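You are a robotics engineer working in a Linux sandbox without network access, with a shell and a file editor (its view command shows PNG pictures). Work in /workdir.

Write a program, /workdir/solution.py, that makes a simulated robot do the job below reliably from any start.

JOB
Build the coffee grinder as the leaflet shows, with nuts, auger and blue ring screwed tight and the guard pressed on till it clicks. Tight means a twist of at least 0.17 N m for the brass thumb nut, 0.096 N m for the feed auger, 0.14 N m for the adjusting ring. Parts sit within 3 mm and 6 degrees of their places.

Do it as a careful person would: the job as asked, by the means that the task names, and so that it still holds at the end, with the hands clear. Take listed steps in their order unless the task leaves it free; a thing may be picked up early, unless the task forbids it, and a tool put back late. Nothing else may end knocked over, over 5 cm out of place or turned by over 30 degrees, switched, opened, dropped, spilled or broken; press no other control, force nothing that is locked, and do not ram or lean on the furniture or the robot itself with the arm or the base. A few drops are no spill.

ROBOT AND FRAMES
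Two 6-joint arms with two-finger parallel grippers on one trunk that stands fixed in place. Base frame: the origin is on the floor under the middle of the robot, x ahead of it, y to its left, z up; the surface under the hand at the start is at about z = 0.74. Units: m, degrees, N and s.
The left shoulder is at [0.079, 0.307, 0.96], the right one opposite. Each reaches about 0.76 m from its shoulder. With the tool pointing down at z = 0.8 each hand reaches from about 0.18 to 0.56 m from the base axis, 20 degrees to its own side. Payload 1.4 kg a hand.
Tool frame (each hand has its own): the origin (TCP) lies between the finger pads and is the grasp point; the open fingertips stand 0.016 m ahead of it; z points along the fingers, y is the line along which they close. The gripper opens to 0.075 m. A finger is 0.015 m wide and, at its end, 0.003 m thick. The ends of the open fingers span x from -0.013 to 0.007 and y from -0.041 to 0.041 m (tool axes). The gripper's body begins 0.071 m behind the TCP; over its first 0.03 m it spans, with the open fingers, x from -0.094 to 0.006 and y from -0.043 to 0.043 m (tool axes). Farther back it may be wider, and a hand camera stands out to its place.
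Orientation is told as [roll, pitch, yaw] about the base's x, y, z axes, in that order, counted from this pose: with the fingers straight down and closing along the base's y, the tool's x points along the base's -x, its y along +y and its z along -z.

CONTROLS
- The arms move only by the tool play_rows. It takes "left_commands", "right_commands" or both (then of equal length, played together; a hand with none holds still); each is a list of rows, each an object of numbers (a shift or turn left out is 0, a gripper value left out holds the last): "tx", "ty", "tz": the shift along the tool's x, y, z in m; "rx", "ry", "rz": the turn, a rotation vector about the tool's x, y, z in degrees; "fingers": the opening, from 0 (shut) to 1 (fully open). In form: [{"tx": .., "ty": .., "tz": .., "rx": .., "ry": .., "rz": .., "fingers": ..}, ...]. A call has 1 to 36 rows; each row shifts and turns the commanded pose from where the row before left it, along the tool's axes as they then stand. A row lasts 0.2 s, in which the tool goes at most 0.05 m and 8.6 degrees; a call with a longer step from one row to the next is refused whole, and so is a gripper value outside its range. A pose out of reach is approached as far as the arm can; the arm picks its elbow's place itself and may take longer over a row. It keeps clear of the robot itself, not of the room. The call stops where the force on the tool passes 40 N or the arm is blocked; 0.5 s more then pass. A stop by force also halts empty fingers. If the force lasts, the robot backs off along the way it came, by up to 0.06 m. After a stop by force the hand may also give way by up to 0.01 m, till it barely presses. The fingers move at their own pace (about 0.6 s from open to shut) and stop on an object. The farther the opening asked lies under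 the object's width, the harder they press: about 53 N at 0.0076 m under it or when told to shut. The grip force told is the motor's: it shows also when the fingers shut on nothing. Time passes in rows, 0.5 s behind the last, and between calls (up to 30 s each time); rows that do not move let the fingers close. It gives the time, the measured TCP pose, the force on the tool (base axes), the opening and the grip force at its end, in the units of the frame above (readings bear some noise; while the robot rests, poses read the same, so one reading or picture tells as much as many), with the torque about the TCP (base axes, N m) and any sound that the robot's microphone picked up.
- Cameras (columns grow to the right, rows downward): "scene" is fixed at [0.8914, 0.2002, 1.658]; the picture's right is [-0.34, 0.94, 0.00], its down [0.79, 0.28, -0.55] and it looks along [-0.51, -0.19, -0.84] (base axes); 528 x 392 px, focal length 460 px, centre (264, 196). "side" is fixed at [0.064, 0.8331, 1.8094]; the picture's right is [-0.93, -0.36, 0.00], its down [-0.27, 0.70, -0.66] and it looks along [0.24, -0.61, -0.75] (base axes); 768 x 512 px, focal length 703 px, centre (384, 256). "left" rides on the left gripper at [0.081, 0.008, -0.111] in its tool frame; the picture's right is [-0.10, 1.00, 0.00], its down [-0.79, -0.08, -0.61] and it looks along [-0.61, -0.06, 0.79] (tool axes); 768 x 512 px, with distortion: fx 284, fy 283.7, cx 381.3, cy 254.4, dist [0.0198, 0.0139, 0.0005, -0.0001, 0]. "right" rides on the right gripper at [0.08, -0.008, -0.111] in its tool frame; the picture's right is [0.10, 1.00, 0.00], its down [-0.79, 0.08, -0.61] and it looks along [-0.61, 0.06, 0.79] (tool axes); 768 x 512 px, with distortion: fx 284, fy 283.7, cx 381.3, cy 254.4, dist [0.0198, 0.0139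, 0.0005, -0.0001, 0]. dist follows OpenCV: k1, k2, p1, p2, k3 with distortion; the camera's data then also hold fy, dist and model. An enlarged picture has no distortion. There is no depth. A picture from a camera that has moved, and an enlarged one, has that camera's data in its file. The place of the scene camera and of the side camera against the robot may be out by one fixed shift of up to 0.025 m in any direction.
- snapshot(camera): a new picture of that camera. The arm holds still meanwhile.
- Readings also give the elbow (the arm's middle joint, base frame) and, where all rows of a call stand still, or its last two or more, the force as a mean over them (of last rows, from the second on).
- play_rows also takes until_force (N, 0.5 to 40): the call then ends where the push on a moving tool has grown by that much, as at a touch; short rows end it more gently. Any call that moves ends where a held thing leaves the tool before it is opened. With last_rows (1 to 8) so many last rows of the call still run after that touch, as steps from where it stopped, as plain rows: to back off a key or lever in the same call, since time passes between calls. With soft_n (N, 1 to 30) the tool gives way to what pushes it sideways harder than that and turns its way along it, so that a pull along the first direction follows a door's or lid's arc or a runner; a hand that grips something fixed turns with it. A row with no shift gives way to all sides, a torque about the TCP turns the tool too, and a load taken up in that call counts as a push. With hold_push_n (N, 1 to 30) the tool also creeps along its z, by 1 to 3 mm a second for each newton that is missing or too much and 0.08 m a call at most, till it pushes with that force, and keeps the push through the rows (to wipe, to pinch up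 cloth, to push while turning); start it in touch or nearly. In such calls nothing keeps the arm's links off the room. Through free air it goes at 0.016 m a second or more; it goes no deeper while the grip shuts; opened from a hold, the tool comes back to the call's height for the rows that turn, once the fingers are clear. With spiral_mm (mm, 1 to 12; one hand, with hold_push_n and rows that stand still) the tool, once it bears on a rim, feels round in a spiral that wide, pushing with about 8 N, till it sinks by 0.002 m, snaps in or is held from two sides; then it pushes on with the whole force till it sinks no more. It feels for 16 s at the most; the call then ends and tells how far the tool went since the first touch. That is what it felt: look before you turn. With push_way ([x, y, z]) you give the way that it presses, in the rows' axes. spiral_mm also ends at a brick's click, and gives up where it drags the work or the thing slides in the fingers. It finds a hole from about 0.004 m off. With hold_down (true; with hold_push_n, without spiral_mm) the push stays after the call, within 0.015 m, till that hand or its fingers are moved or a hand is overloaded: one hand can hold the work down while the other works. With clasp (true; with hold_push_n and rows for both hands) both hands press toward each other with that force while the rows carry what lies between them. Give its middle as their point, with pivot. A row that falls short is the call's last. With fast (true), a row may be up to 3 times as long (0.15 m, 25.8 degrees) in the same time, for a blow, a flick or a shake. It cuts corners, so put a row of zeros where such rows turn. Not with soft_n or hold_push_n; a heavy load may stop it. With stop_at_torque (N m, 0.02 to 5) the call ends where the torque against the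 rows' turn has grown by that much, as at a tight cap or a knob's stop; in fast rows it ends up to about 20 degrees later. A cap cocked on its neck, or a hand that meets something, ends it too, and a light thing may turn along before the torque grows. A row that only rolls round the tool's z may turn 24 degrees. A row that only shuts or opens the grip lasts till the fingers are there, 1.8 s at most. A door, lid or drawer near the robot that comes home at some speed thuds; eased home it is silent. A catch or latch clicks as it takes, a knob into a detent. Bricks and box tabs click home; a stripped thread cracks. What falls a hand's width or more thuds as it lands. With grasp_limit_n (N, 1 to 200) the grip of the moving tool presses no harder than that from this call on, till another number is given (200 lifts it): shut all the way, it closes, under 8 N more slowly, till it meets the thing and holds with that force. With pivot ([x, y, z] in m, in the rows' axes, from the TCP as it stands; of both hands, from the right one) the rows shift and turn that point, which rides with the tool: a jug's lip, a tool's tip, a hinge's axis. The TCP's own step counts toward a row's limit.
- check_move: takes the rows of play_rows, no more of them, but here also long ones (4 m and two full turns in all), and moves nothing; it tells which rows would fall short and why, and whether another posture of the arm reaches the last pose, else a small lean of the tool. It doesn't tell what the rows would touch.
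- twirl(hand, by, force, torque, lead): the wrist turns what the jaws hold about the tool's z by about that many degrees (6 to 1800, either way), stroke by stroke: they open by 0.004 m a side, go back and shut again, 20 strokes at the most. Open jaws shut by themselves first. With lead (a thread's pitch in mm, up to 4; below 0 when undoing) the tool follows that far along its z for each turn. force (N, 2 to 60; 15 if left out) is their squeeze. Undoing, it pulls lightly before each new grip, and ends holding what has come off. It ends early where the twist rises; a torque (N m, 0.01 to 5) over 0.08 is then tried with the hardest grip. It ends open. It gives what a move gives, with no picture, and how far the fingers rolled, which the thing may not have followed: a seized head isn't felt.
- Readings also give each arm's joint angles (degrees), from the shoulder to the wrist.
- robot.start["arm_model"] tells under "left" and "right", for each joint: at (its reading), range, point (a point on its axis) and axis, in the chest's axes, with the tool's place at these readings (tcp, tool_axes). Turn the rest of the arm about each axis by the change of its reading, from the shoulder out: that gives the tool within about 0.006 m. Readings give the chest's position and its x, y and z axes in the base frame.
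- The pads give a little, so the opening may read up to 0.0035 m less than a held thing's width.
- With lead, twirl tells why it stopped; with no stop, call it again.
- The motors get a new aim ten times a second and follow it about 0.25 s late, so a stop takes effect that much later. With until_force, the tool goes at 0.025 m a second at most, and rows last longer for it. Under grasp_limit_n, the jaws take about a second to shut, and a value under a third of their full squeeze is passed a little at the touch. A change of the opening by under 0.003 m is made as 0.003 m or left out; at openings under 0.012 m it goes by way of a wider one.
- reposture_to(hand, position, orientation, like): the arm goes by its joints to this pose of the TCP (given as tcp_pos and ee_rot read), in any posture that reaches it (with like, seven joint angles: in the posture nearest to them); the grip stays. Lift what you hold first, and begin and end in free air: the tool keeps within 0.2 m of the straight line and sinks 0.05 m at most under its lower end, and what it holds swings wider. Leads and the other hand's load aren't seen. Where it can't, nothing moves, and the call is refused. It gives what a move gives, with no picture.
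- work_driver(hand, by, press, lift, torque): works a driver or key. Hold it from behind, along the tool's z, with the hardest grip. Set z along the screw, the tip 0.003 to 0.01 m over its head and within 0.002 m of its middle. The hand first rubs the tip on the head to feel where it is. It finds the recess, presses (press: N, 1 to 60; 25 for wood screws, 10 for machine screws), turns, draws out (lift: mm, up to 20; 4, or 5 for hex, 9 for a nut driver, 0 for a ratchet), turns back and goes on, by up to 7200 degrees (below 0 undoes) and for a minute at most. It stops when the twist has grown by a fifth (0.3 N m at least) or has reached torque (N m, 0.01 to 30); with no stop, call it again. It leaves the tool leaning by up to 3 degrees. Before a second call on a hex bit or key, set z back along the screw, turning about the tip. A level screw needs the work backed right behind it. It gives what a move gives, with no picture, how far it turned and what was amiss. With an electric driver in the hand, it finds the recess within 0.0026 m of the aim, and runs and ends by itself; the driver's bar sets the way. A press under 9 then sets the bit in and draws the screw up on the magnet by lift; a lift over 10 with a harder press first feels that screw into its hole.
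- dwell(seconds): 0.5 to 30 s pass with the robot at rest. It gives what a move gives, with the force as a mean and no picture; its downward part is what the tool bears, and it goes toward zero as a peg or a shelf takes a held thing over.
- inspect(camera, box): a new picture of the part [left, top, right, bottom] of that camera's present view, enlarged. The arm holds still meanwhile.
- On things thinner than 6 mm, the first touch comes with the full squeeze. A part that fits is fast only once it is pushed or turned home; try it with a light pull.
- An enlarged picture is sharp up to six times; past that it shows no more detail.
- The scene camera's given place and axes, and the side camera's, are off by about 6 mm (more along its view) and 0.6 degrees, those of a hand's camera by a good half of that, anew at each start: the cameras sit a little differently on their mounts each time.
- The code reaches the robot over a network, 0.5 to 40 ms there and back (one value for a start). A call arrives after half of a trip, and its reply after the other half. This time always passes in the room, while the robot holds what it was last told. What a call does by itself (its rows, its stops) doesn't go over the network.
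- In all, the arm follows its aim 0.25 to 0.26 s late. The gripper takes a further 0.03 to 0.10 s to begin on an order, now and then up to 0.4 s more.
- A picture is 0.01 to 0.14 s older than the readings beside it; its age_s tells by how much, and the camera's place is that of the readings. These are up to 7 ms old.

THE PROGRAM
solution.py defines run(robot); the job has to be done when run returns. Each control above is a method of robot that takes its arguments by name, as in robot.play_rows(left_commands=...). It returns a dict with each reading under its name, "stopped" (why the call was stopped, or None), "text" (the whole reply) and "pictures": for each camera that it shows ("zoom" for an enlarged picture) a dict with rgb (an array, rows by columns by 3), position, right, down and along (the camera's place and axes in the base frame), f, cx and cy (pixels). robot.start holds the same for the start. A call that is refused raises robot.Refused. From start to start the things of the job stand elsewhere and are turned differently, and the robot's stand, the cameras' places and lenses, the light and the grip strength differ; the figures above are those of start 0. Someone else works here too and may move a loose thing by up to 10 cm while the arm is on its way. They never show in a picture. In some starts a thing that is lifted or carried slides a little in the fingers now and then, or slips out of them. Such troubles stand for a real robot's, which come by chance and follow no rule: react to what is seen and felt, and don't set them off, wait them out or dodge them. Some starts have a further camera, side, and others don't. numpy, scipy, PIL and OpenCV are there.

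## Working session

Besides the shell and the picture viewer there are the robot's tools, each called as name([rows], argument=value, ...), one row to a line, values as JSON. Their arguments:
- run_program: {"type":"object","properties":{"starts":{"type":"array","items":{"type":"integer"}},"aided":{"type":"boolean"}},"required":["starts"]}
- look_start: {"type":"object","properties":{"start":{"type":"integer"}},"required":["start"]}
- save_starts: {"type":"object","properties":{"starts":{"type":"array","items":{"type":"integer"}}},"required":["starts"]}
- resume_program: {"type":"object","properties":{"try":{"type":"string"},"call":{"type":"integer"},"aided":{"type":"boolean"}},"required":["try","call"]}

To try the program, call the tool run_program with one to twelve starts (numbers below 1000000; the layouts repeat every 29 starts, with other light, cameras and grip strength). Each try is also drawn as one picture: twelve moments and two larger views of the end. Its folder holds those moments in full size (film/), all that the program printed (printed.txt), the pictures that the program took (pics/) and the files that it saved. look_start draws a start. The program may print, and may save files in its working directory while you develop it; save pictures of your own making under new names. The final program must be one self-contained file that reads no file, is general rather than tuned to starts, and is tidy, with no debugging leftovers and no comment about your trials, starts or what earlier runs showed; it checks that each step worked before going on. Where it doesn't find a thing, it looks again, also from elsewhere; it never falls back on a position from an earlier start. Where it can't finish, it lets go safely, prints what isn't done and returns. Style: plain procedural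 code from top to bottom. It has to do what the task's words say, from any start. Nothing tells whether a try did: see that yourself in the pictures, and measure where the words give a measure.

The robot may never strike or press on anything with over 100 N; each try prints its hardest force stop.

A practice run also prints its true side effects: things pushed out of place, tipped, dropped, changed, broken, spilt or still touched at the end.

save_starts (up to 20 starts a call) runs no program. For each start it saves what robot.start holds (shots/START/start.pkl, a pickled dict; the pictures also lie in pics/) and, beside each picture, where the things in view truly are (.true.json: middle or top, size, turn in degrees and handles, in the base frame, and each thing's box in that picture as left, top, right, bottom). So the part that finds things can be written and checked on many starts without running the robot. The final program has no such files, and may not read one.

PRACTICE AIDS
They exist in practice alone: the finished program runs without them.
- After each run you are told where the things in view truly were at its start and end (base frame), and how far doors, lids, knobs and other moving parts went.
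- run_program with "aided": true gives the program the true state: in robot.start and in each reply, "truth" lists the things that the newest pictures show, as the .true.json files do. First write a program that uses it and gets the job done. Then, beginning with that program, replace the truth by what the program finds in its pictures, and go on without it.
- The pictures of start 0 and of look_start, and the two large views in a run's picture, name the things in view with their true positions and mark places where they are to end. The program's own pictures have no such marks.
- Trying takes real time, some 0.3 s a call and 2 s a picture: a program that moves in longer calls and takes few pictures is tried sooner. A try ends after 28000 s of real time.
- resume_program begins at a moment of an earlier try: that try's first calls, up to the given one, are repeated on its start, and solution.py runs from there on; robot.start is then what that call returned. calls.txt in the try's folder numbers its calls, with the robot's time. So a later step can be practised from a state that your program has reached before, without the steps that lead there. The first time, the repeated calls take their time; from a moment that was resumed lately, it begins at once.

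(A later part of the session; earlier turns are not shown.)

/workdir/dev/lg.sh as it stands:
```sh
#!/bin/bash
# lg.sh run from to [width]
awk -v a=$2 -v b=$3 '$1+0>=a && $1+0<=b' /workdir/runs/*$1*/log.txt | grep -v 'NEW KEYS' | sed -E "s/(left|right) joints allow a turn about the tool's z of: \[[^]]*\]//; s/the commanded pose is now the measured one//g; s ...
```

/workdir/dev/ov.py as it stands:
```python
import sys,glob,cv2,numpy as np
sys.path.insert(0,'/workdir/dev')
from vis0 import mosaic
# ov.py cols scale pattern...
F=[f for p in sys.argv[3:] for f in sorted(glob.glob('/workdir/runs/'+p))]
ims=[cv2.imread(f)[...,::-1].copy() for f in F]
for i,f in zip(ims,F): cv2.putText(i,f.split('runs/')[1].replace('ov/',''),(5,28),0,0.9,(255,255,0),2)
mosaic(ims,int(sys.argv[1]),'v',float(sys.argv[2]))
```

```bash
cd /workdir; dev/lg.sh 033_start245 690 895 190 | head -70; ls runs/033_start245/ov | tail -22 | tr '\n' ' '
```

```text
691 seated feed auger h 0.0 sc 0.61 [0.62 0.65] [-0.1 -0.3 0 ] tilt 1.1 spin -144.5 
691 CHECKPOINT feed auger cpu 196
696 study short spring 0.46 moved [ 0.3 2.7 -2.2] at [340.2 20.4 744.8] tilt 90
696 take short spring l c27.5 [l40 r0 y-51]->[l-35 r0 y66] stop 0 w10 g[-9. 0 22.] to [416 226 763]
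702 settle 1 moves from [ 1.1 -1. 0.1] to 0.7 [ 0.2 -0.9 0 ] [-0.19 0.43 0.8 ]
706 settle 3 moves from [-0.6 0 -2.8] to 2.3 [-0.4 0.3 -2.6] [-2.7 1.33 -0.96]
707 !! stopped in row 1 (left hand): the held thing left the tool; stopped in row 1 (left hand): the held thing left the tool; 
709 FAILED the left arm stopped: stopped in row 1 (left hand): the held thing left the tool; @ send<set_fingers<take<stage<fetch<fit_part
716 study short spring 0.54 moved [2.3 0.5 1.4] at [ 358.5 -188. 755.1] tilt 0
716 take short spring r c2.8 [l25 r0 y9]->[l25 r0 y-1] stop 0 w10 g[ 5. 0 19.] to [452 71 813]
721 settle 0 moves from [0.2 0.4 0.8] to 0.3 [0.2 0.4 0.8] [-0.16 -0.13 -0.01]
722 settle 0 moves from [-0.2 0.1 0.3] to 0.3 [-0.2 0.1 0.3] [-0.17 -0.09 -0.04]
723 shut F [ 0.1 -0.1 -0.5] T [-0.01 0.02 0.02] open 8.5 grip 35
730 held 0.43 views [0.66 0.65] grasp change [-1. 0.1 -0.3] [ 0.26 0.44 -0.28] base [ 1.2 -0.7 -1.1] tilt 0.4 spin 0.2
739 settle 8 moves from [-0.8 -0.4 -1.2] to 2.0 [-1.4 -1. -1.8] [-0.32 0.22 0.24]
742 sink 13.8 went [-1.5 -1.5 -7.5] F [-0.4 -1.3 3. ] T [0 0.01 0 ] open 8.5 grip 35
745 held 0.43 views [0.67 0.61] grasp change [ 0.4 0 -0.5] [-0.14 -0.03 0.16] base [-0.3 0.3 0.4] tilt 0.1 spin 0.0
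745 entered False [-0.1 0.2 23.4] entry 24.0
748 held 0.49 views [0.66 0.65] grasp change [1. 0.1 0.4] [ 0.33 0.84 -0.36] base [-0.2 -0.3 0.6] tilt 0.1 spin -0.0
755 settle 7 moves from [ 1.8 1.3 -0.4] to 0.6 [0.2 0.5 1. ] [ 1.15 -0.7 -0.32]
756 sink 11.0 went [-1.3 -1.3 -8.6] F [-3.4 -2.8 0.4] T [ 0.05 -0.01 -0.02] open 8.5 grip 35
759 on pin True [1.1, 2.0, 1.2]
759 entered True [-1.2 -1.4 18.1] entry 24.0
762 let go at z 55.8 F [2.2 1.6 0.3] T [-0.02 -0.01 -0.03] open 8.5 grip 35
766 seated short spring h 0.4 sc 0.64 [0.67 0.61] [ 0.2 -0.9 0.6] tilt 1.9 spin 0.2 
766 CHECKPOINT short spring cpu 211
770 study short spring 0.61 moved [ 1.7 0.1 -0.1] at [ 344.5 -221.7 755. ] tilt 0
770 take short spring r c1.5 [l0 r0 y5]->[l0 r0 y-11] stop 0 w10 g[ 0 0 20.] to [300 60 760]
775 settle 0 moves from [1. 0.2 1.3] to 0.8 [1. 0.2 1.3] [ 0.05 -0.14 -0.17]
776 settle 0 moves from [-0.7 -0.2 0.1] to 0.4 [-0.7 -0.2 0.1] [ 0.06 -0.15 -0.18]
777 shut F [0.9 1. 2.9] T [-0.04 0.02 -0.02] open 8.8 grip 32
783 settle 0 moves from [-0.5 -0.7 -1.4] to 0.7 [-0.5 -0.7 -1.4] [-0.18 0.11 0.14]
785 let go at z 0.7 F [1.1 0.8 3.9] T [ 0.01 -0.04 0 ] open 8.8 grip 31
792 study short spring 0.56 moved [-1. -2.6 0.5] at [299.5 58. 747.5] tilt 0
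792 take short spring l c1.4 [l15 r0 y-19]->[l14 r0 y-1] stop 0 w10 g[ 3. 0 20.] to [489 130 813]
797 settle 0 moves from [-0.2 -0.7 -0.5] to 0.5 [-0.2 -0.7 -0.5] [ 0.02 0.03 -0.02]
798 settle 0 moves from [0.5 1.1 0.2] to 0.6 [0.5 1.1 0.2] [0.1 0.12 0.3 ]
799 shut F [0.1 1.1 3.7] T [ 0.02 -0.01 -0.01] open 8.5 grip 34
805 held 0.55 views [0.65 0.68] grasp change [ 0.3 0.2 0 ] [ 0 -1. -0.] base [-0.7 1.7 0.5] tilt 0.4 spin 0.1
807 settle 1 moves from [ 0.2 1. -0.3] to 0.8 [-0.6 0.5 -0.7] [-0.41 0.5 1.26]
808 sink 12.7 went [ -2.4 1.1 -11.8] F [-1. 0.7 0.8] T [0.03 0.02 0.01] open 8.5 grip 35
811 on pin True [0.7, 1.8, 0.4]
811 entered True [0 -0.3 16.9] entry 24.0
814 let go at z 54.0 F [ 1. -1.4 3.1] T [0.01 0.02 0.02] open 8.5 grip 34
818 seated short spring h 0.6 sc 0.60 [0.65 0.65] [ 1. -0.8 0.7] tilt 1.0 spin 0.3 
818 CHECKPOINT short spring cpu 219
823 study short spring 0.40 moved [-2.5 -8.3 4.4] at [337.8 12.1 749.3] tilt 90
823 take short spring l c20.1 [l37 r17 y-76]->[l-35 r0 y66] stop 0 w10 g[-9. 0 22.] to [416 226 763]
829 settle 1 moves from [-2.8 1.6 -1.3] to 0.6 [-0.9 0.2 0 ] [-0.13 -0.11 -0.28]
833 settle 3 moves from [ 0.4 0.9 -4.4] to 3.6 [ 0.1 0.9 -4.6] [-0.88 1.05 0.47]
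834 shut F [-0.2 0.9 3.4] T [0 0.01 0.05] open 0.0 grip 0
834 FAILED the fingers missed the short spring @ take<stage<fetch<fit_part
841 study short spring 0.39 moved [ 1.7 -5.3 -0.8] at [339.4 7.2 745.3] tilt 94
845 study short spring 0.49 moved [ 0.2 -0.7 0.3] at [339.5 6.5 745.6] tilt 98
845 press short spring l lean 10
849 settle 1 moves from [ 2.2 -1. 2.4] to 0.9 [ 1. -1. 0.] [-0.31 -0.12 0.89]
850 push [0 0 -3.] F [-0.9 1.1 2.3] T [ 0 -0.03 0 ] open 0.0 grip 38 off [0 0.1 0 ] [ 0.07 0.09 -0.03] z 27.3
851 push [0 0 -3.] F [ 2.7 -1.3 -1. ] T [0.01 0.02 0.05] open 0.0 grip 38 off [-3.6 3.4 -6.1] [ 0.55 0.93 -0.14] z 21.2
861 study short spring 0.49 moved [ -1.1 -12.9 1.6] at [334.1 9.8 747.3] tilt 89
861 take short spring l c8.0 [l8 r20 y-88]->[l10 r0 y-45] stop 0 w10 g[-12. 0 16.] to [300 67 758]
867 settle 1 moves from [ 0.2 -2. 2. ] to 0.3 [ 0.3 -0.3 -0.2] [ 0.02 -0.01 0.03]
871 settle 3 moves from [ 0.3 -0.5 -1.9] to 1.7 [ 1.1 -0.1 -1.8] [ 1.31 -1.57 -0.58]
872 !! stopped in row 1 (left hand): the held thing left the tool; stopped in row 1 (left hand): the held thing left the tool; 
874 FAILED the left arm stopped: stopped in row 1 (left hand): the held thing left the tool; @ send<set_fingers<take<stage<fetch<fit_part
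881 study short spring 0.42 moved [-0.2 -2.5 4. ] at [335.6 7.6 750.8] tilt 90
881 take short spring r c5.4 [l0 r-9 y-2]->[l0 r0 y33] stop 0 w10 g[12. 0 12.] to [300 65 757]
887 settle 0 moves from [ 0.5 -0.3 -0.9] to 0.4 [ 0.5 -0.3 -0.9] [-0.08 -0.12 -0.01]
891 settle 3 moves from [ 0.3 -0.6 -1.5] to 1.0 [ 0.3 -0.1 -1.2] [-0.78 -1.06 0.29]
892 shut F [ 0.2 0.3 -0.2] T [-0.04 0.01 -0.03] open 0.0 grip 3
892 FAILED the fingers missed the short spring @ take<stage<fetch<fit_part
748_held_rtspring.jpg 748_held_rtspring.pkl 766_seat_rtspring.jpg 766_seat_rtspring.pkl 770_study_rtspring.jpg 770_study_rtspring.pkl 792_study_rtspring.jpg 792_study_rtspring.pkl 805_held_rtspring.jpg 805_held_rtspring.pkl 818_seat_rtspring.jpg 818_seat_rtspring.pkl 823_study_rtspring.jpg 823_study_rtspring.pkl 841_study_rtspring.jpg 841_study_rtspring.pkl 845_study_rtspring.jpg 845_study_rtspring.pkl 861_study_rtspring.jpg 861_study_rtspring.pkl 881_study_rtspring.jpg 881_study_rtspring.pkl 
```

```bash
cd /workdir; rm -f pics/v.png; python3 dev/ov.py 2 0.8 '033_start259/ov/154_*.jpg' '033_start252/ov/825_*.jpg' '033_start245/ov/696_*.jpg' '033_start245/ov/823_*.jpg' '033_start245/ov/861_*.jpg' '033_start245/ov/881_*.jpg'; cat src/42_find.py | sed -n '150,362p'
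```

```text
def rough_outline(kind, eye, spacing):
    """The outline as from about that direction, kept for further use."""
    rise = round(angle_between(eye, UP) / (8 * DEG))
    side = round(heading(eye) / (30 * DEG)) % 12 if kind.folds else 0
    if (rise, side, spacing) not in kind.outlines:
        eye_at = kind.middle + turn(UP * side * 30 * DEG) @ turn([0, rise * 8 * DEG, 0]) @ UP * 0.28
        kind.outlines[rise, side, spacing] = np.array(outline(kind.solids, eye_at, spacing))
    return kind.outlines[rise, side, spacing] @ turn(UP * (0 if kind.folds else -heading(eye)))


def edge_patches(views, centre, radius, grain):
    """Patches that tell, for eight directions, how surely such an edge runs near each pixel."""
    parts = [part for part in (patch(view, centre, radius, grain) for view in views) if part]
    for part in parts:
        maps = []
        for angle in np.arange(8) * np.pi / 8:
            strength = edge_strength(part.slopes, np.float32(np.cos(angle)), np.float32(np.sin(angle)))
            clear = cv2.dilate(strength ** 2 / (strength ** 2 + 0.03 ** 2), np.ones((2, 2)))
            clear = cv2.GaussianBlur(clear, (0, 0), 0.8) - 0.5 * cv2.GaussianBlur(clear, (0, 0), 5)
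            maps.append(np.where(part.free > 0, clear, np.float32(0.05)))
        part.maps, part.grain = np.array(maps), grain
    return parts


def agreement(part, points, ways, moves):
    """How well edges lie on those of a patch, for each of some shifts in pixels."""
    pixels, normals = projected_edges(part, points, ways)
    bins = np.int32(np.rint(np.arctan2(normals[:, 1], normals[:, 0]) / (np.pi / 8))) % 8
    strides = [1, part.free.shape[1]]
    spots = np.int32(np.rint(pixels)) @ strides + bins * part.free.size
    return part.maps.take(spots[:, None] + moves @ strides, mode="clip").mean(0)


def pixel_moves(part, points, start):
    return np.int32(np.rint(pixels_of(part, points) - pixels_of(part, start)))


def outline_scores(kind, pose, part, moves):
    eye = carried(inverse(pose), part.pose[:3, 3]) - kind.middle
    points, ways = rough_outline(kind, eye, max(2 * MM, round(kind.radius / 6, 3)))
    return agreement(part, carried(pose, points), ways @ pose[:3, :3].T, moves)


def scan(kind, parts, centre, radius):
    """Slides the kind's outline over the ground round centre. Gives (score, pose) for each way that it may lie."""
    if not parts:
        return []
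    places = grid(centre - radius, centre + radius + 1e-6, 1.5 * parts[0].grain, 0).reshape(-1, 3)
    places[:, 2] = TABLE if kind.name == BASE.name else ground_height(places)
    places = np.concatenate([places + UP * rise * MM for rise in ((0, 7) if kind in (WASHER, PADDLE, CONE) else (0,))])
    moves, found = [pixel_moves(part, places + kind.middle, centre + kind.middle) for part in parts], []
    for rotation in resting_turns(kind):
        origin = -(kind.hull @ rotation[2]).min() * UP - (rotation @ kind.middle) * [1, 1, 0]
        total = sum(outline_scores(kind, frame(rotation, centre + origin), part, move) for part, move in zip(parts, moves))
        found.append((total.max() / len(parts), frame(rotation, places[total.argmax()] + origin)))
    return sorted(found, key=lambda pair: -pair[0])


def slid(solids, pose, view, centre, radius, reach, cover=()):
    """The pose shifted across the line of sight to where a picture bears it out best."""
    grain = reach / 12
    for part in edge_patches([view], centre, radius + reach, grain):
        points, ways = outline(solids, carried(inverse(pose), view.pose[:3, 3]), 4 * grain, placed(cover, inverse(pose)))
        points, ways = carried(pose, points), ways @ pose[:3, :3].T
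        seen = sample(part.free, pixels_of(part, points)[None])[0] > 0 if len(points) else []
        if np.any(seen):
            moves = np.mgrid[-12:13, -12:13].reshape(2, -1).T
            move = moves[np.argmax(agreement(part, points[seen], ways[seen], moves) - 2e-4 * dot(moves, moves))]
            depth = (centre - view.pose[:3, 3]) @ view.pose[:3, 2]
            return shifted(pose, view.pose[:3, :2] @ move * depth / part.f)
    return pose


def colour_of(kind, pose, views):
    """A part's brightness, redness and blueness against those of the table."""
    inside = (kind.hull[::3] + kind.hull[::3][::-1] * 0.1) / 1.1
    inside = carried(pose, inside[clearance(kind.solids, inside) < 0])
    colours = []
    for view in views:
        pixels = pixels_of(view, inside)[None]
        colours.append((tint(sample(view.rgb, pixels)) - view.arm.table)[sample(open_pixels(view), pixels) > 0])
    return np.median(np.concatenate(colours + [np.zeros((1, 3))]), 0)


def rating(kind, found, views):
    """How well a fit's edges and colour bear the kind out."""
    return found.score - min(0.025 * colour_gap(kind, colour_of(kind, found.pose, views)), 0.3)


def best_fit(kind, poses, views, grains, spread, cover=(), slack=0.35 * MM):
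    """Fits from each of the poses, a coil also turned, and refines the best at the finest grain."""
    radius = extent(kind) + kind.height / 2
    starts = [pose @ frame(turn(UP * spin)) for pose in poses for spin in kind.spins]
    if len(starts) == 1:
        return fit(kind.solids, starts[0], views, radius, grains, spread, cover, slack)
    best = max((fit(kind.solids, pose, views, radius, grains[:-1], spread, cover, slack) for pose in starts),
               key=lambda guess: guess.score)
    return fit(kind.solids, best.pose, views, radius, grains[-2:], spread, cover, slack, best.shifts)


def refit(kind, pose, views, grains):
    return best_fit(kind, [pose], views, grains, LYING_ANYHOW if kind.tilts else LYING_FLAT)


def guesses(kind, views, spots, count):
    """Fits of the kind near the spots, the best first."""
    reach, scans = min(0.7 * kind.radius, 20 * MM) + 6 * MM, []
    grain = np.clip(kind.radius / 25, 1.2 * MM, 2.4 * MM)
    for spot in spots:
        near = views_on(views, spot, kind.radius, 4)
        for score, pose in scan(kind, edge_patches(near, spot, reach + extent(kind), grain), spot, reach)[:1]:
            scans.append((rating(kind, Record(score=score, pose=pose), near), pose, near))
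    found = []
    for _, pose, near in sorted(scans, key=lambda entry: -entry[0])[:count]:
        found.append(refit(kind, pose, near, (grain / MM, grain / MM / 1.5)))
        found[-1].rating = rating(kind, found[-1], near)
    return sorted(found, key=lambda guess: -guess.rating)


def covered(item, points, margin):
    """Whether the ground at the points lies under a thing or close to it."""
    if item.kind.folds:
        solids = placed(item.kind.solids, item.pose)
        gaps = [clearance(solids, points + UP * rise * MM) for rise in (2, 15, 23)]
        return (np.min(gaps, 0) < margin) | (flat_length(points - item.pose[:3, 3]) < 25 * MM)
    return flat_length(points - centre_of(item)) < item.kind.radius + margin


def beside_boards(points):
    return np.min([np.max(np.abs(carried(inverse(board.pose), points)[..., :2]) - TRAY.solids[0].half[:2], -1)
                   for board in job.boards], 0)


def between_boards(points):
    right, left = [board.pose[:3, 3] for board in job.boards]
    return (dot(points - right, left - right) > 0) & (dot(points - left, left - right) < 0)


def find_base(views, spots, reach):
    """Finds the base, with what is built on it, round some spots."""
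    whole = kind(BASE.name, BASE.colour, [solid for item in built() for solid in placed(item.kind.solids, item.seat)], folds=1)
    scans = []
    for spot in spots:
        scans += scan(whole, edge_patches(views_on(views, spot, 0.06, 4), spot, 0.125 + reach, 3 * MM), spot, reach)[:3]
    found = [fit(whole.solids, frame(pose[:3, :3], [*pose[:2, 3], TABLE]), views_on(views, pose[:3, 3], 0.06, 4), 0.16, (3, 2), LYING_FLAT)
             for _, pose in sorted(scans, key=lambda pair: -pair[0])[:5]]
    if not found:
        raise Failed("the base isn't found")
    move_base(max(found, key=lambda guess: guess.score).pose)
    job.base_lost = False


def find_parts(views, kinds):
    """Looks for the parts that are missing: on and round the boards, and round the places where any were lost."""
    ground = chart(views, (0.16, -0.6), (0.8, 0.68))
    off = np.abs(ground.cells - np.mean([board.pose[:3, 3] for board in job.boards], 0))
    allowed = (beside_boards(ground.cells) < 0.05) | ((off[..., 0] < 0.19) & (off[..., 1] < 0.2))
    possible = (job.table > job.foreign)[cell_of(ground.cells)]
    for item in job.things:
        allowed &= ~covered(item, ground.cells, 4 * MM)
        possible &= ~covered(item, ground.cells, 1 * MM)
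    rests = [centre_of(item) for item in job.fittings if item.kind is REST]
    for kind in kinds:
        lost = [centre_of(item) for item in job.lost if item.kind is kind]
        area = np.any([flat_length(ground.cells - centre) < 0.07 * (1 + len(lost)) for centre in lost] + [allowed], 0) & possible
        wanted = len(kind.seats) - len(parts_of(kind))
        spots = likely_spots(kind, ground, area, int(np.clip(0.3 / kind.radius, 6, 18)) + 4 * len(lost)) if wanted else []
        found = guesses(kind, views, spots, wanted + 2 + len(lost))
        for guess in found:
            guess.rating -= 0.08 * (kind is SPRING and slant(guess.pose) > 45 * DEG)
            guess.rating -= 0.12 * sum(flat_length(carried(guess.pose, kind.middle) - centre) < 12 * MM for centre in lost + rests)
        for guess in sorted(found, key=lambda guess: -guess.rating):
            item = thing(kind, guess.pose)
            under = np.array([*centre_of(item)[:2], max(ground_height(centre_of(item)) + 1 * MM, BOARD)])
            if wanted and not any(covered(other, under, 2 * MM) for other in job.things):
                job.things.append(item)
                item.rating = guess.rating
                allowed &= ~covered(item, ground.cells, 4 * MM)
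                wanted -= 1


def landmarks(item, views):
    """The middle of a thing that lies flat, put at its true height, and the rays on which the pictures show it."""
    kind, radius = item.kind, extent(item.kind) + item.kind.height / 2
    near = [view for view in views_on(views, centre_of(item), kind.radius / 2, 9) if norm(view.pose[:3, 3] - centre_of(item)) < 0.42]
    found = fit(kind.solids, item.pose, near, radius, (1.2, 0.8), LYING_FLAT, slack=0.8 * MM)
    point, sightings = carried(found.pose, kind.middle), []
    for k, shift in found.shifts.items():
        view = near[k]
        part = patch(view, found.pose[:3, 3], radius, 0.7 * MM)
        part.shift = shift
        own = fit_level(kind.solids, found.pose, [part], 0.7 * MM, [1e-6] * 6, slack=2 * MM, windows=(1.5, 1, 1))
        if own.score > 0.4 and own.count > 30:
            ray = (point - view.pose[:3, 3]) @ view.pose[:3, :3] + [*own.shifts[0], 0]
            sightings.append(([other is view for other in views].index(True), unit(ray)))
    foot = TABLE if kind is BASE else ground_height(point) + (7 * MM if kind in (WASHER, PADDLE) else 0)
    return [(np.array([*point[:2], foot + kind.height / 2]), sightings)] if len(sightings) > 2 else []


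def recalibrate(views, pairs):
    """Takes the things found so far as landmarks, and finds them again with the better geometry."""
    marks = [mark for item in job.things if slant(item.pose) < 4 * DEG
             and (item is job.base or beside_boards(centre_of(item)) < 0) for mark in landmarks(item, views)]
    items = job.boards + job.things
    nearest = [views_on(views, centre_of(item), item.kind.radius / 2, 5) for item in items]
    before = [[inverse(view.pose) @ item.pose for view in near] for item, near in zip(items, nearest)]
    calibrate(views, pairs, marks)
    for item, near, poses in zip(items, nearest, before):
        place = np.mean([(view.pose @ pose)[:3, 3] for view, pose in zip(near, poses)], 0)
        if slant(item.pose) < 4 * DEG:
            place[2] = TABLE if item.kind in (BASE, TRAY) else ground_height(place) + 7 * MM * (item.kind in (WASHER, PADDLE))
            item.pose = frame(turn(UP * heading(item.pose[:, 0])), place)
        item.pose = refit(item.kind, frame(item.pose[:3, :3], place), near, (2.5, 1.5, 1)).pose
```

View /workdir/pics/v.png

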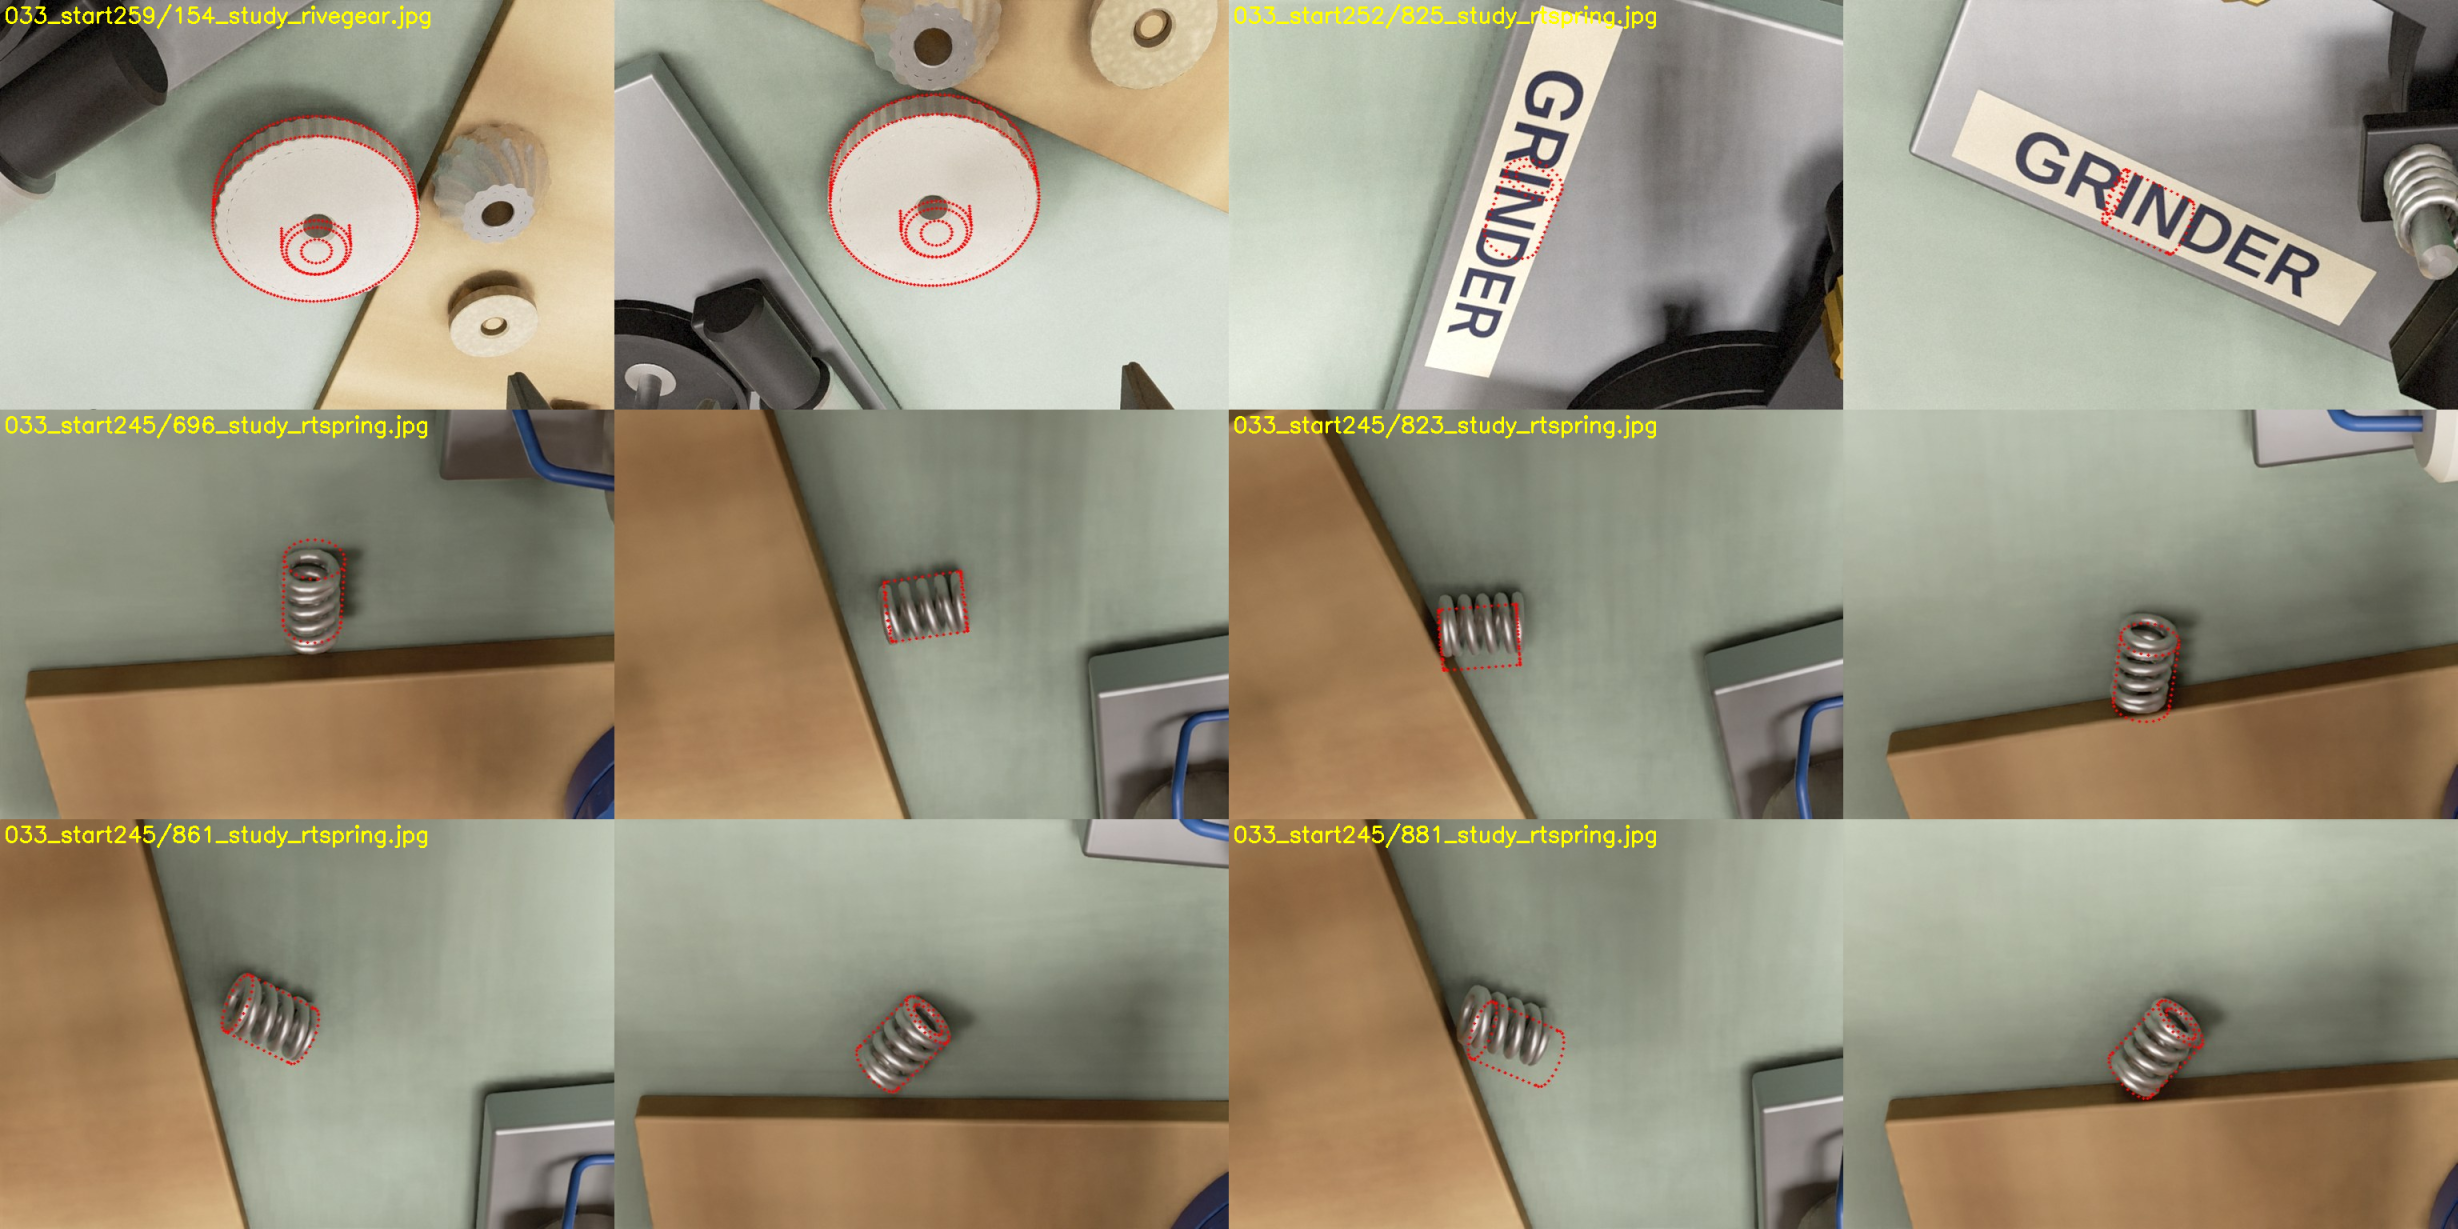

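```bash
cd /workdir; dev/lg.sh 033_start250 750 1760 200 | grep -E "study|take|FAILED|SEARCH|PERCH|let go|CHECK|press" | cut -c1-170 | head -70; for d in runs/033_*; do tail -1 $d/log.txt | cut -c1-40; done
```

```text
759 FAILED the left arm stopped: stopped in row 6 (left hand): the held thing left the tool; @ send<follow<travel<descend_to<put_on<fit_part
761 let go at z 69.1 F [ 0.5 0.7 -0.5] T [ 0.01 -0.02 -0.01] open 0.0 grip 0
768 study feed auger -0.17 moved [ 2.5 7. -0.2] at [487.9 199. 758.8] tilt 180
811 SEARCH feed auger finger guard [ 619 -418 758] t0 r0.73; burr carrier [ 633 -182 759] t0 r0.62; adjusting ring [ 516 -216 756] t0 r0.81; hopper gasket [ 523 -330 753]
815 study feed auger 0.50 moved [ 6.4 -0.9 -2.1] at [501.2 288.6 756.9] tilt 90
819 study feed auger 0.52 moved [-0.3 0.1 0 ] at [500.9 288.7 756.9] tilt 90
819 press feed auger l lean 10
835 study feed auger 0.49 moved [15.5 7. 0.1] at [501.2 288.6 757.1] tilt 90
839 study feed auger 0.52 moved [ 0.1 0.3 -0.2] at [501.3 288.8 756.9] tilt 90
839 press feed auger l lean 10
850 study feed auger 0.01 moved [8.9 3.8 2.2] at [495. 285.6 759. ] tilt 0
892 SEARCH feed auger feed auger [464 28 759] t90 r0.40; finger guard [ 619 -418 758] t0 r0.76; burr carrier [ 632 -182 759] t0 r0.62; adjusting ring [ 515 -216 756] t0 r
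900 study feed auger 0.18 moved [-9. -2.9 3.1] at [455.8 25.4 762.5] tilt 90
911 PERCH feed auger r 0.16 sc 0.39 n 227 [461.8 22.5 758.5] tilt 11 base [447.1 -45.4 738.5] views 4 TRUE [] [] cpu 32
953 SEARCH feed auger finger guard [ 619 -418 758] t0 r0.76; burr carrier [ 633 -182 758] t0 r0.61; adjusting ring [ 516 -216 755] t0 r0.72; hopper gasket [ 522 -330 753]
961 study feed auger 0.21 moved [-6.4 -1.6 1.5] at [481.6 36.4 761. ] tilt 90
972 PERCH feed auger r 0.25 sc 0.29 n 232 [494.3 32.5 761.1] tilt 53 base [447.3 -45.5 738.5] views 4 TRUE [] [] cpu 36
1014 SEARCH feed auger feed auger [775 195 748] t91 r0.32; finger guard [ 619 -418 759] t0 r0.74; burr carrier [ 634 -182 758] t0 r0.63; adjusting ring [ 516 -216 756] t0
1022 study feed auger 0.24 moved [-6.1 -9.3 2.3] at [769.7 186.1 751.1] tilt 0
1064 SEARCH feed auger finger guard [ 619 -418 759] t0 r0.69; burr carrier [ 633 -182 759] t0 r0.60; adjusting ring [ 516 -216 756] t0 r0.78; hopper gasket [ 522 -330 754
1064 FAILED no hand can bring the feed auger to its place @ fetch<fit_part
1068 study feed auger 0.12 moved [-8.5 -4.3 3.1] at [494. 33.4 761.5] tilt 90
1079 PERCH feed auger r 0.26 sc 0.33 n 243 [492. 34.5 759.3] tilt 59 base [447. -45.2 738.9] views 4 TRUE [] [] cpu 39
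1121 SEARCH feed auger feed auger [ 389 -120 761] t1 r0.34; finger guard [ 620 -418 758] t0 r0.65; burr carrier [ 633 -182 759] t0 r0.63; adjusting ring [ 515 -217 755] t
1129 study feed auger 0.20 moved [ 0.7 4.7 -0.5] at [ 390.3 -116.2 761. ] tilt 90
1139 PERCH feed auger r 0.19 sc 0.33 n 227 [493.5 34.7 758.5] tilt 59 base [447.2 -45.2 739. ] views 4 TRUE [] [] cpu 26
1181 SEARCH feed auger finger guard [ 619 -418 759] t0 r0.67; burr carrier [ 633 -182 759] t0 r0.62; adjusting ring [ 516 -216 756] t0 r0.76; hopper gasket [ 522 -330 754
1189 study feed auger 0.21 moved [2.1 2.9 0.3] at [453.9 28.2 762. ] tilt 90
1200 PERCH feed auger r 0.16 sc 0.26 n 298 [ 405.7 -108. 787.2] tilt 50 base [447.1 -45.4 738.8] views 4 TRUE [] [] cpu 35
1242 SEARCH feed auger feed auger [775 206 750] t91 r0.29; finger guard [ 619 -418 759] t0 r0.75; burr carrier [ 633 -182 759] t0 r0.61; adjusting ring [ 515 -217 756] t0
1246 study feed auger 0.10 moved [-0.3 -8.4 0 ] at [775.2 198.3 750.2] tilt 90
1256 PERCH feed auger r 0.25 sc 0.40 n 311 [458.3 25.7 756.2] tilt 75 base [447.3 -45.2 738.6] views 4 TRUE [] [] cpu 33
1298 SEARCH feed auger finger guard [ 619 -418 759] t0 r0.73; burr carrier [ 634 -182 759] t0 r0.62; adjusting ring [ 516 -216 755] t0 r0.76; hopper gasket [ 522 -330 752
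1306 study feed auger 0.32 moved [-4.8 -7.6 3.4] at [774.4 160.2 749.7] tilt 90
1348 SEARCH feed auger feed auger [503 38 758] t91 r0.31; finger guard [ 619 -418 759] t0 r0.66; burr carrier [ 633 -182 759] t0 r0.64; adjusting ring [ 516 -216 756] t0 
1352 study feed auger 0.13 moved [-11. 1. 4.9] at [492.1 39.4 763.3] tilt 0
1363 PERCH feed auger r 0.28 sc 0.40 n 314 [458.1 25.3 756.7] tilt 74 base [447.2 -45.5 738.8] views 4 TRUE [] [] cpu 19
1405 SEARCH feed auger finger guard [ 619 -418 759] t0 r0.73; burr carrier [ 633 -182 759] t0 r0.64; adjusting ring [ 516 -216 755] t0 r0.80; hopper gasket [ 523 -330 753
1409 study feed auger -0.06 moved [-0.3 2. 1.1] at [ 627.6 -217.6 758. ] tilt 180
1419 PERCH feed auger r 0.28 sc 0.38 n 326 [457.1 24.5 757.5] tilt 81 base [447.7 -45.4 738.8] views 4 TRUE [] [] cpu 19
1461 SEARCH feed auger feed auger [761 141 749] t93 r0.29; finger guard [ 619 -418 759] t0 r0.73; burr carrier [ 632 -182 760] t0 r0.61; adjusting ring [ 516 -216 756] t0
1469 study feed auger 0.30 moved [9.4 2.2 0.4] at [770.4 143.4 749.5] tilt 90
1511 SEARCH feed auger finger guard [ 618 -418 760] t0 r0.75; burr carrier [ 633 -182 760] t0 r0.62; adjusting ring [ 516 -216 754] t0 r0.59; hopper gasket [ 522 -330 753
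1515 study feed auger 0.11 moved [3.6 0.3 4. ] at [ 397.6 -313.9 751. ] tilt 93
1557 SEARCH feed auger feed auger [ 605 -161 750] t8 r0.31; finger guard [ 619 -418 759] t0 r0.73; burr carrier [ 633 -182 759] t0 r0.62; adjusting ring [ 515 -216 755] t
1561 study feed auger 0.10 moved [3.1 4.5 0.6] at [ 608.9 -156.6 751.4] tilt 180
1571 PERCH feed auger r 0.08 sc 0.41 n 204 [489.9 34.8 757.9] tilt 151 base [447.1 -45.4 739.5] views 4 TRUE [] [] cpu 23
1613 SEARCH feed auger finger guard [ 620 -418 758] t0 r0.67; burr carrier [ 633 -182 759] t0 r0.63; adjusting ring [ 516 -216 756] t0 r0.79; hopper gasket [ 522 -330 753
1617 study feed auger 0.61 moved [-2.9 1.9 -0.4] at [500.2 279.2 757.5] tilt 90
1617 take feed auger l c8.6 [l0 r27 y-33]->[l0 r0 y-7] stop 0 w18 g[-13. 0 14.] to [386 53 763]
1631 let go at z 11.1 F [ 0.7 -0.3 3.5] T [-0.06 0.04 -0.03] open 18.0 grip 16
1637 study feed auger 0.60 moved [-3. -1.6 1.1] at [384.2 49.7 750.4] tilt 90
1637 take feed auger r c11.5 [l-25 r-4 y83]->[l65 r0 y1] stop 0 w18 g[12. 0 16.] to [440 -51 822]
1662 let go at z 71.0 F [-1.6 -2. 1.2] T [ 0.13 -0.06 0 ] open 17.0 grip 16
1749 CHECKPOINT feed auger cpu 1080
1754 study short spring 0.56 moved [ 1. 0.5 -0.5] at [ 450.3 -266.9 755. ] tilt 0
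1754 take short spring r c1.2 [l9 r0 y0]->[l10 r0 y0] stop 0 w10 g[ 2. 0 20.] to [457 -82 814]
1057 t1719 r3294 cpu 306 rss 275
1160 t1833 r3222 cpu 311 rss 279
1035 t1732 r3358 cpu 323 rss 261
895 t1573 r2753 cpu 376 rss 257
1164 t1967 r3472 cpu 374 rss 289
1155 t1850 r3465 cpu 325 rss 292
2130 t4110 r5893 cpu 1153 rss 279
877 t1523 r2610 cpu 308 rss 281
1597 t2477 r3999 cpu 356 rss 291
1031 t1700 r3317 cpu 324 rss 255
1021 t1690 r3153 cpu 322 rss 257
178 t318 r636 cpu 92 rss 250
```

```bash
cd /workdir; grep -E "SURVEY|survey" runs/033_start252/log.txt | cut -c1-1200 | head -3; dev/lg.sh 033_start252 40 106 150 | grep -E "study|take|FAILED|base" | head; sed -n '108,149p' src/42_find.py
```

```text
46 t66 r294 CHECKPOINT survey cpu 44
46 grinder base [509 54 777] t0 r0.00; grinding chamber [524 281 771] t0 r0.60; finger guard [ 504 -277 760] t0 r0.73; burr carrier [ 516 -158 758] t0
46 base [509.8 55. ] goal (array([388., 44.]), np.float64(139.4))
50 study base [510.3 54.6 739. ] -20 [ 0.6 -0.2 0 ] tilt 0.2 spin -0.0
50 take grinder base l c1.5 [l19 r0 y-6]->[l19 r0 y3] stop 0 w8 g[19. 0 60.] to [385 45 801]
71 study base [405.2 44.5 739.6] -18 [ 6.4 -0.8 -0.4] tilt 0.2 spin -17.5
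71 CHECKPOINT base
75 study drive gear 0.67 moved [ 1.8 -0.2 0 ] at [311.8 223.5 757.5] tilt 0
75 take drive gear l c2.2 [l5 r0 y-28]->[l4 r0 y-1] stop 0 w20 g[ 1. 0 28.] to [404 45 785]
87 held 0.63 views [0.78 0.78] grasp change [-0.7 0.4 0.4] [-0.5 -0.08 0.14] base [-0.1 0.1 -0.3] tilt 0.2 spin 0.3
102 study grinding chamber 0.63 moved [ 1.7 0.3 -0.4] at [526.6 281.5 771.6] tilt 0
    foreign = cv2.morphologyEx(np.uint8((job.table > bare) & ~between_boards(cells)), cv2.MORPH_OPEN, np.ones((11, 11)))
    job.foreign = (foreign > 0) & (beside_boards(cells) > 0.02)
    depth = cv2.distanceTransform(foreign, cv2.DIST_L2, 5) * 4 * MM
    job.clutter = (cells + UP * np.minimum(depth - 5 * MM, 22 * MM)[..., None])[job.foreign]


def looks(view):
    """For each pixel: its tint against the table's, and how much more than plain ground or a straight edge it shows."""
    xx, xy, yy = cv2.split(cv2.GaussianBlur(slopes_of(view.rgb), (0, 0), 4))
    corners = np.sqrt(np.maximum((xx + yy) / 2 - cv2.magnitude((xx - yy) / 2, xy), 0))
    return np.dstack([tint(view.rgb) - view.arm.table, corners])


def chart(views, low, high):
    """What the pictures agree on, over the ground between two corners."""
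    cells = grid(low, high, 3 * MM, 0)
    cells[..., 2] = ground_height(cells)
    values = np.median(steepest(views, cells + UP * 7 * MM, 3, looks), 0)
    return Record(cells=cells, colour=values[..., :3], busy=np.minimum(values[..., 3], 0.04), views=views)


def colour_gap(kind, colour):
    return (((colour - kind.colour) / [0.4, 0.13, 0.17]) ** 2).sum(-1)


def likely_spots(kind, ground, allowed, count):
    blur = np.clip(0.6 * kind.radius, 4 * MM, 25 * MM) / (3 * MM)
    alike = np.float32(np.exp(-0.5 * colour_gap(kind, ground.colour)) * allowed)
    likely = cv2.GaussianBlur(alike, (0, 0), blur) * cv2.GaussianBlur(np.float32(ground.busy * allowed), (0, 0), blur) ** 2
    peaks = (likely == cv2.dilate(likely, np.ones((7, 7)))) & (likely > 0.01 * likely.max())
    return ground.cells[peaks][np.argsort(-likely[peaks])[:count]]


def resting_turns(kind):
    steps = {0: 1, 1: 40, 3: 12}[kind.folds]
    turns = [turn(UP * k * 2 * np.pi / steps / max(kind.folds, 1)) for k in range(steps)]
    for tilt in kind.tilts:
        steps = int(16 * np.sin(tilt * DEG) ** 0.7) or 1
        turns += [turn(level(k * 2 * np.pi / steps) * tilt * DEG) for k in range(steps)]
    return turns
```

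```bash
cd /workdir; rm -f pics/v.png; python3 dev/ov.py 2 0.55 '033_start250/ov/819_*.jpg' '033_start250/ov/850_*.jpg' '033_start250/ov/900_*.jpg' '033_start250/ov/1617_*.jpg'; cat dev/rd.py; sed -n '1,30p' src/42_find.py; grep -n "def clearance" -A16 src/32_solid.py; cat runs/03[13]_*/log.txt | grep -E " study " | grep -v "study base" | sed -E 's/.* study ([a-z ]+) (-?[0-9.]+) moved.*/\1;\2/' | sort | awk -F';' '{a[$1]=a[$1]" "$2} END{for(k in a){n=split(a[k],v," "); s=""; c=0; for(i=1;i<=n;i++) if(v[i]>0.2&&v[i]<0.47) s=s" "v[i]; print k, n, ":", s}}'; grep -n "def study" -B2 -A10 dev/devkit.py | head -40; grep -n "wrap_log(" dev/devkit.py | cut -c1-60 | tr '\n' ' '
```

```text
"""Access to a run's checkpoints and snaps with the present code."""
import sys; sys.path.insert(0,'/workdir/dev')
exec(open('/workdir/dev/sol.py').read()+open('/workdir/dev/devkit.py').read().split('RECENT=[]')[0])
from vis0 import mosaic
import vis0
truth=lambda s: vis0.truth(s%29)
def ck(run,call): vars(job).update(vars(thaw(open(f'/workdir/runs/{run}/ck{call}.pkl','rb'))));upgrade()
def picture(run,call):
    return cv2.imread(glob.glob(f'/workdir/runs/{run}/pics/%03d_*.png'%(call+1))[0])[...,::-1].copy()
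def load_snap(pattern):
    f=sorted(glob.glob('/workdir/runs/'+pattern+'*.pkl'))[0];S=thaw(open(f,'rb'));run=f.split('/')[3]
    for v,p in zip(S.views,S.png): v.rgb=cv2.imdecode(p,1);vars(v).pop('open',0)
    job.things,job.arms,job.boards,job.base=S.things,S.arms,S.boards,S.base
    return S

# ---------------------------------------------------------------- finding things

def thing(kind, pose):
    return Record(kind=kind, pose=pose, seat=None, refused=[], score=0.0, rating=0.0)


def parts_of(kind):
    return [item for item in job.things if item.kind is kind]


def built():
    return [item for item in job.things if item.seat is not None]


def loose():
    return [item for item in job.things if item.seat is None]


def move_base(pose):
    for item in built():
        item.pose = pose @ item.seat


def centre_of(item):
    return carried(item.pose, item.kind.middle)


def extent(kind):
    return np.hypot(kind.radius, kind.height / 2)
69:def clearance(solids, points):
70-    """About how far the points lie outside the solids."""
71-    rows = np.ones((4, np.size(points) // 3), np.float32)
72-    rows[:3] = np.reshape(points, (-1, 3)).T
73-    gap = np.full(rows.shape[1], np.inf, np.float32)
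74-    for solid in solids:
75-        x, y, z = np.float32(inverse(solid.pose)[:3]) @ rows
76-        if solid.shape == "gripper":
77-            gap = np.minimum(gap, gripper_gap(x, y, z, solid.opening))
78-            continue
79-        if solid.shape == "coil":
80-            wound = z - wrap(z - np.arctan2(y, x) * (solid.pitch / 2 / np.pi), solid.pitch)
81-            gap = np.minimum(gap, np.hypot(np.hypot(x, y) - solid.radius, z - wound.clip(solid.low, solid.high)) - solid.half)
82-            continue
83-        if solid.shape == "round":
84-            out, radius = np.sqrt(x * x + y * y / solid.squash ** 2), solid.radius
85-            if solid.top != radius:
felt washer 22 : 
ring burr 22 : 
adjusting ring 26 : 
brass thumb nut 67 : 
feed auger 62 :  0.21 0.21 0.24 0.30 0.32
burr carrier 28 : 
finger guard 22 :  0.41
cone burr 29 :  0.41
drive gear 34 :  0.45 0.45
short spring 92 :  0.30 0.32 0.32 0.35 0.35 0.35 0.38 0.38 0.39 0.40 0.41 0.41 0.41 0.42 0.43 0.43 0.43 0.46 0.46 0.46
paddle wheel 22 : 
hopper gasket 36 : 
grinding chamber 38 : 
66:def wrap_log(name,after,before=None): 82:wrap_log('make_view',_view) 91:wrap_log('study',_study,lambda item:centre_of(item)) 94:wrap_log('sight_held',_held,lambda arm,*a:(arm.held.grasp 97:wrap_log('sight_seated',_seated) 100:wrap_log('settle',_settle,lambda arm,goal,point,*a,**k:( 102:wrap_log('sink',_sink,lambda arm,point,*a,**k:carried(ha 103:wrap_log('set_fingers',lambda out,b,arm,o,*a,**k: o==0 a 104:wrap_log('take',lambda *a:0,lambda item,way:say('take',i 105:wrap_log('on_pin',lambda out,b,arm:say('  on pin',out,[r 108:wrap_log('send',_send,lambda arm,*a,**k:(arm.aim.copy(), 113:wrap_log('survey',_survey) 123:wrap_log('follow',_follow,lambda arm,*a,**k:arm.joints[5 124:wrap_log('tighten',lambda out,b,arm,*a:say('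  tighten',o 125:wrap_log('let_go',lambda out,b,arm,*a:say('  let go at z 128:wrap_log('has_entered',_entered) 131:wrap_log('glide',_glide) 132:wrap_log('stroke_plan',lambda o,b,item,low: say('screw % 133:wrap_log('press_plan',lambda o,b,item,*a: say('press %s  134:wrap_log('base_goal',lambda o,b: say('base %s goal %s'%( 136:wrap_log('study_base',_sb,lambda:job.base.pose.copy()) 137:wrap_log('search',lambda o,b,k:say('SEARCH',k.name,*['%s 138:wrap_log('fit_part',lambda o,b,kind,n:checkpoint(kind.na 139:wrap_log('survey',lambda o,b:checkpoint('survey cpu %.0f 140:wrap_log('bring_base',lambda o,b:checkpoint('base')) 145:wrap_log('best_perch',_perch,lambda *a:time.process_time 
```

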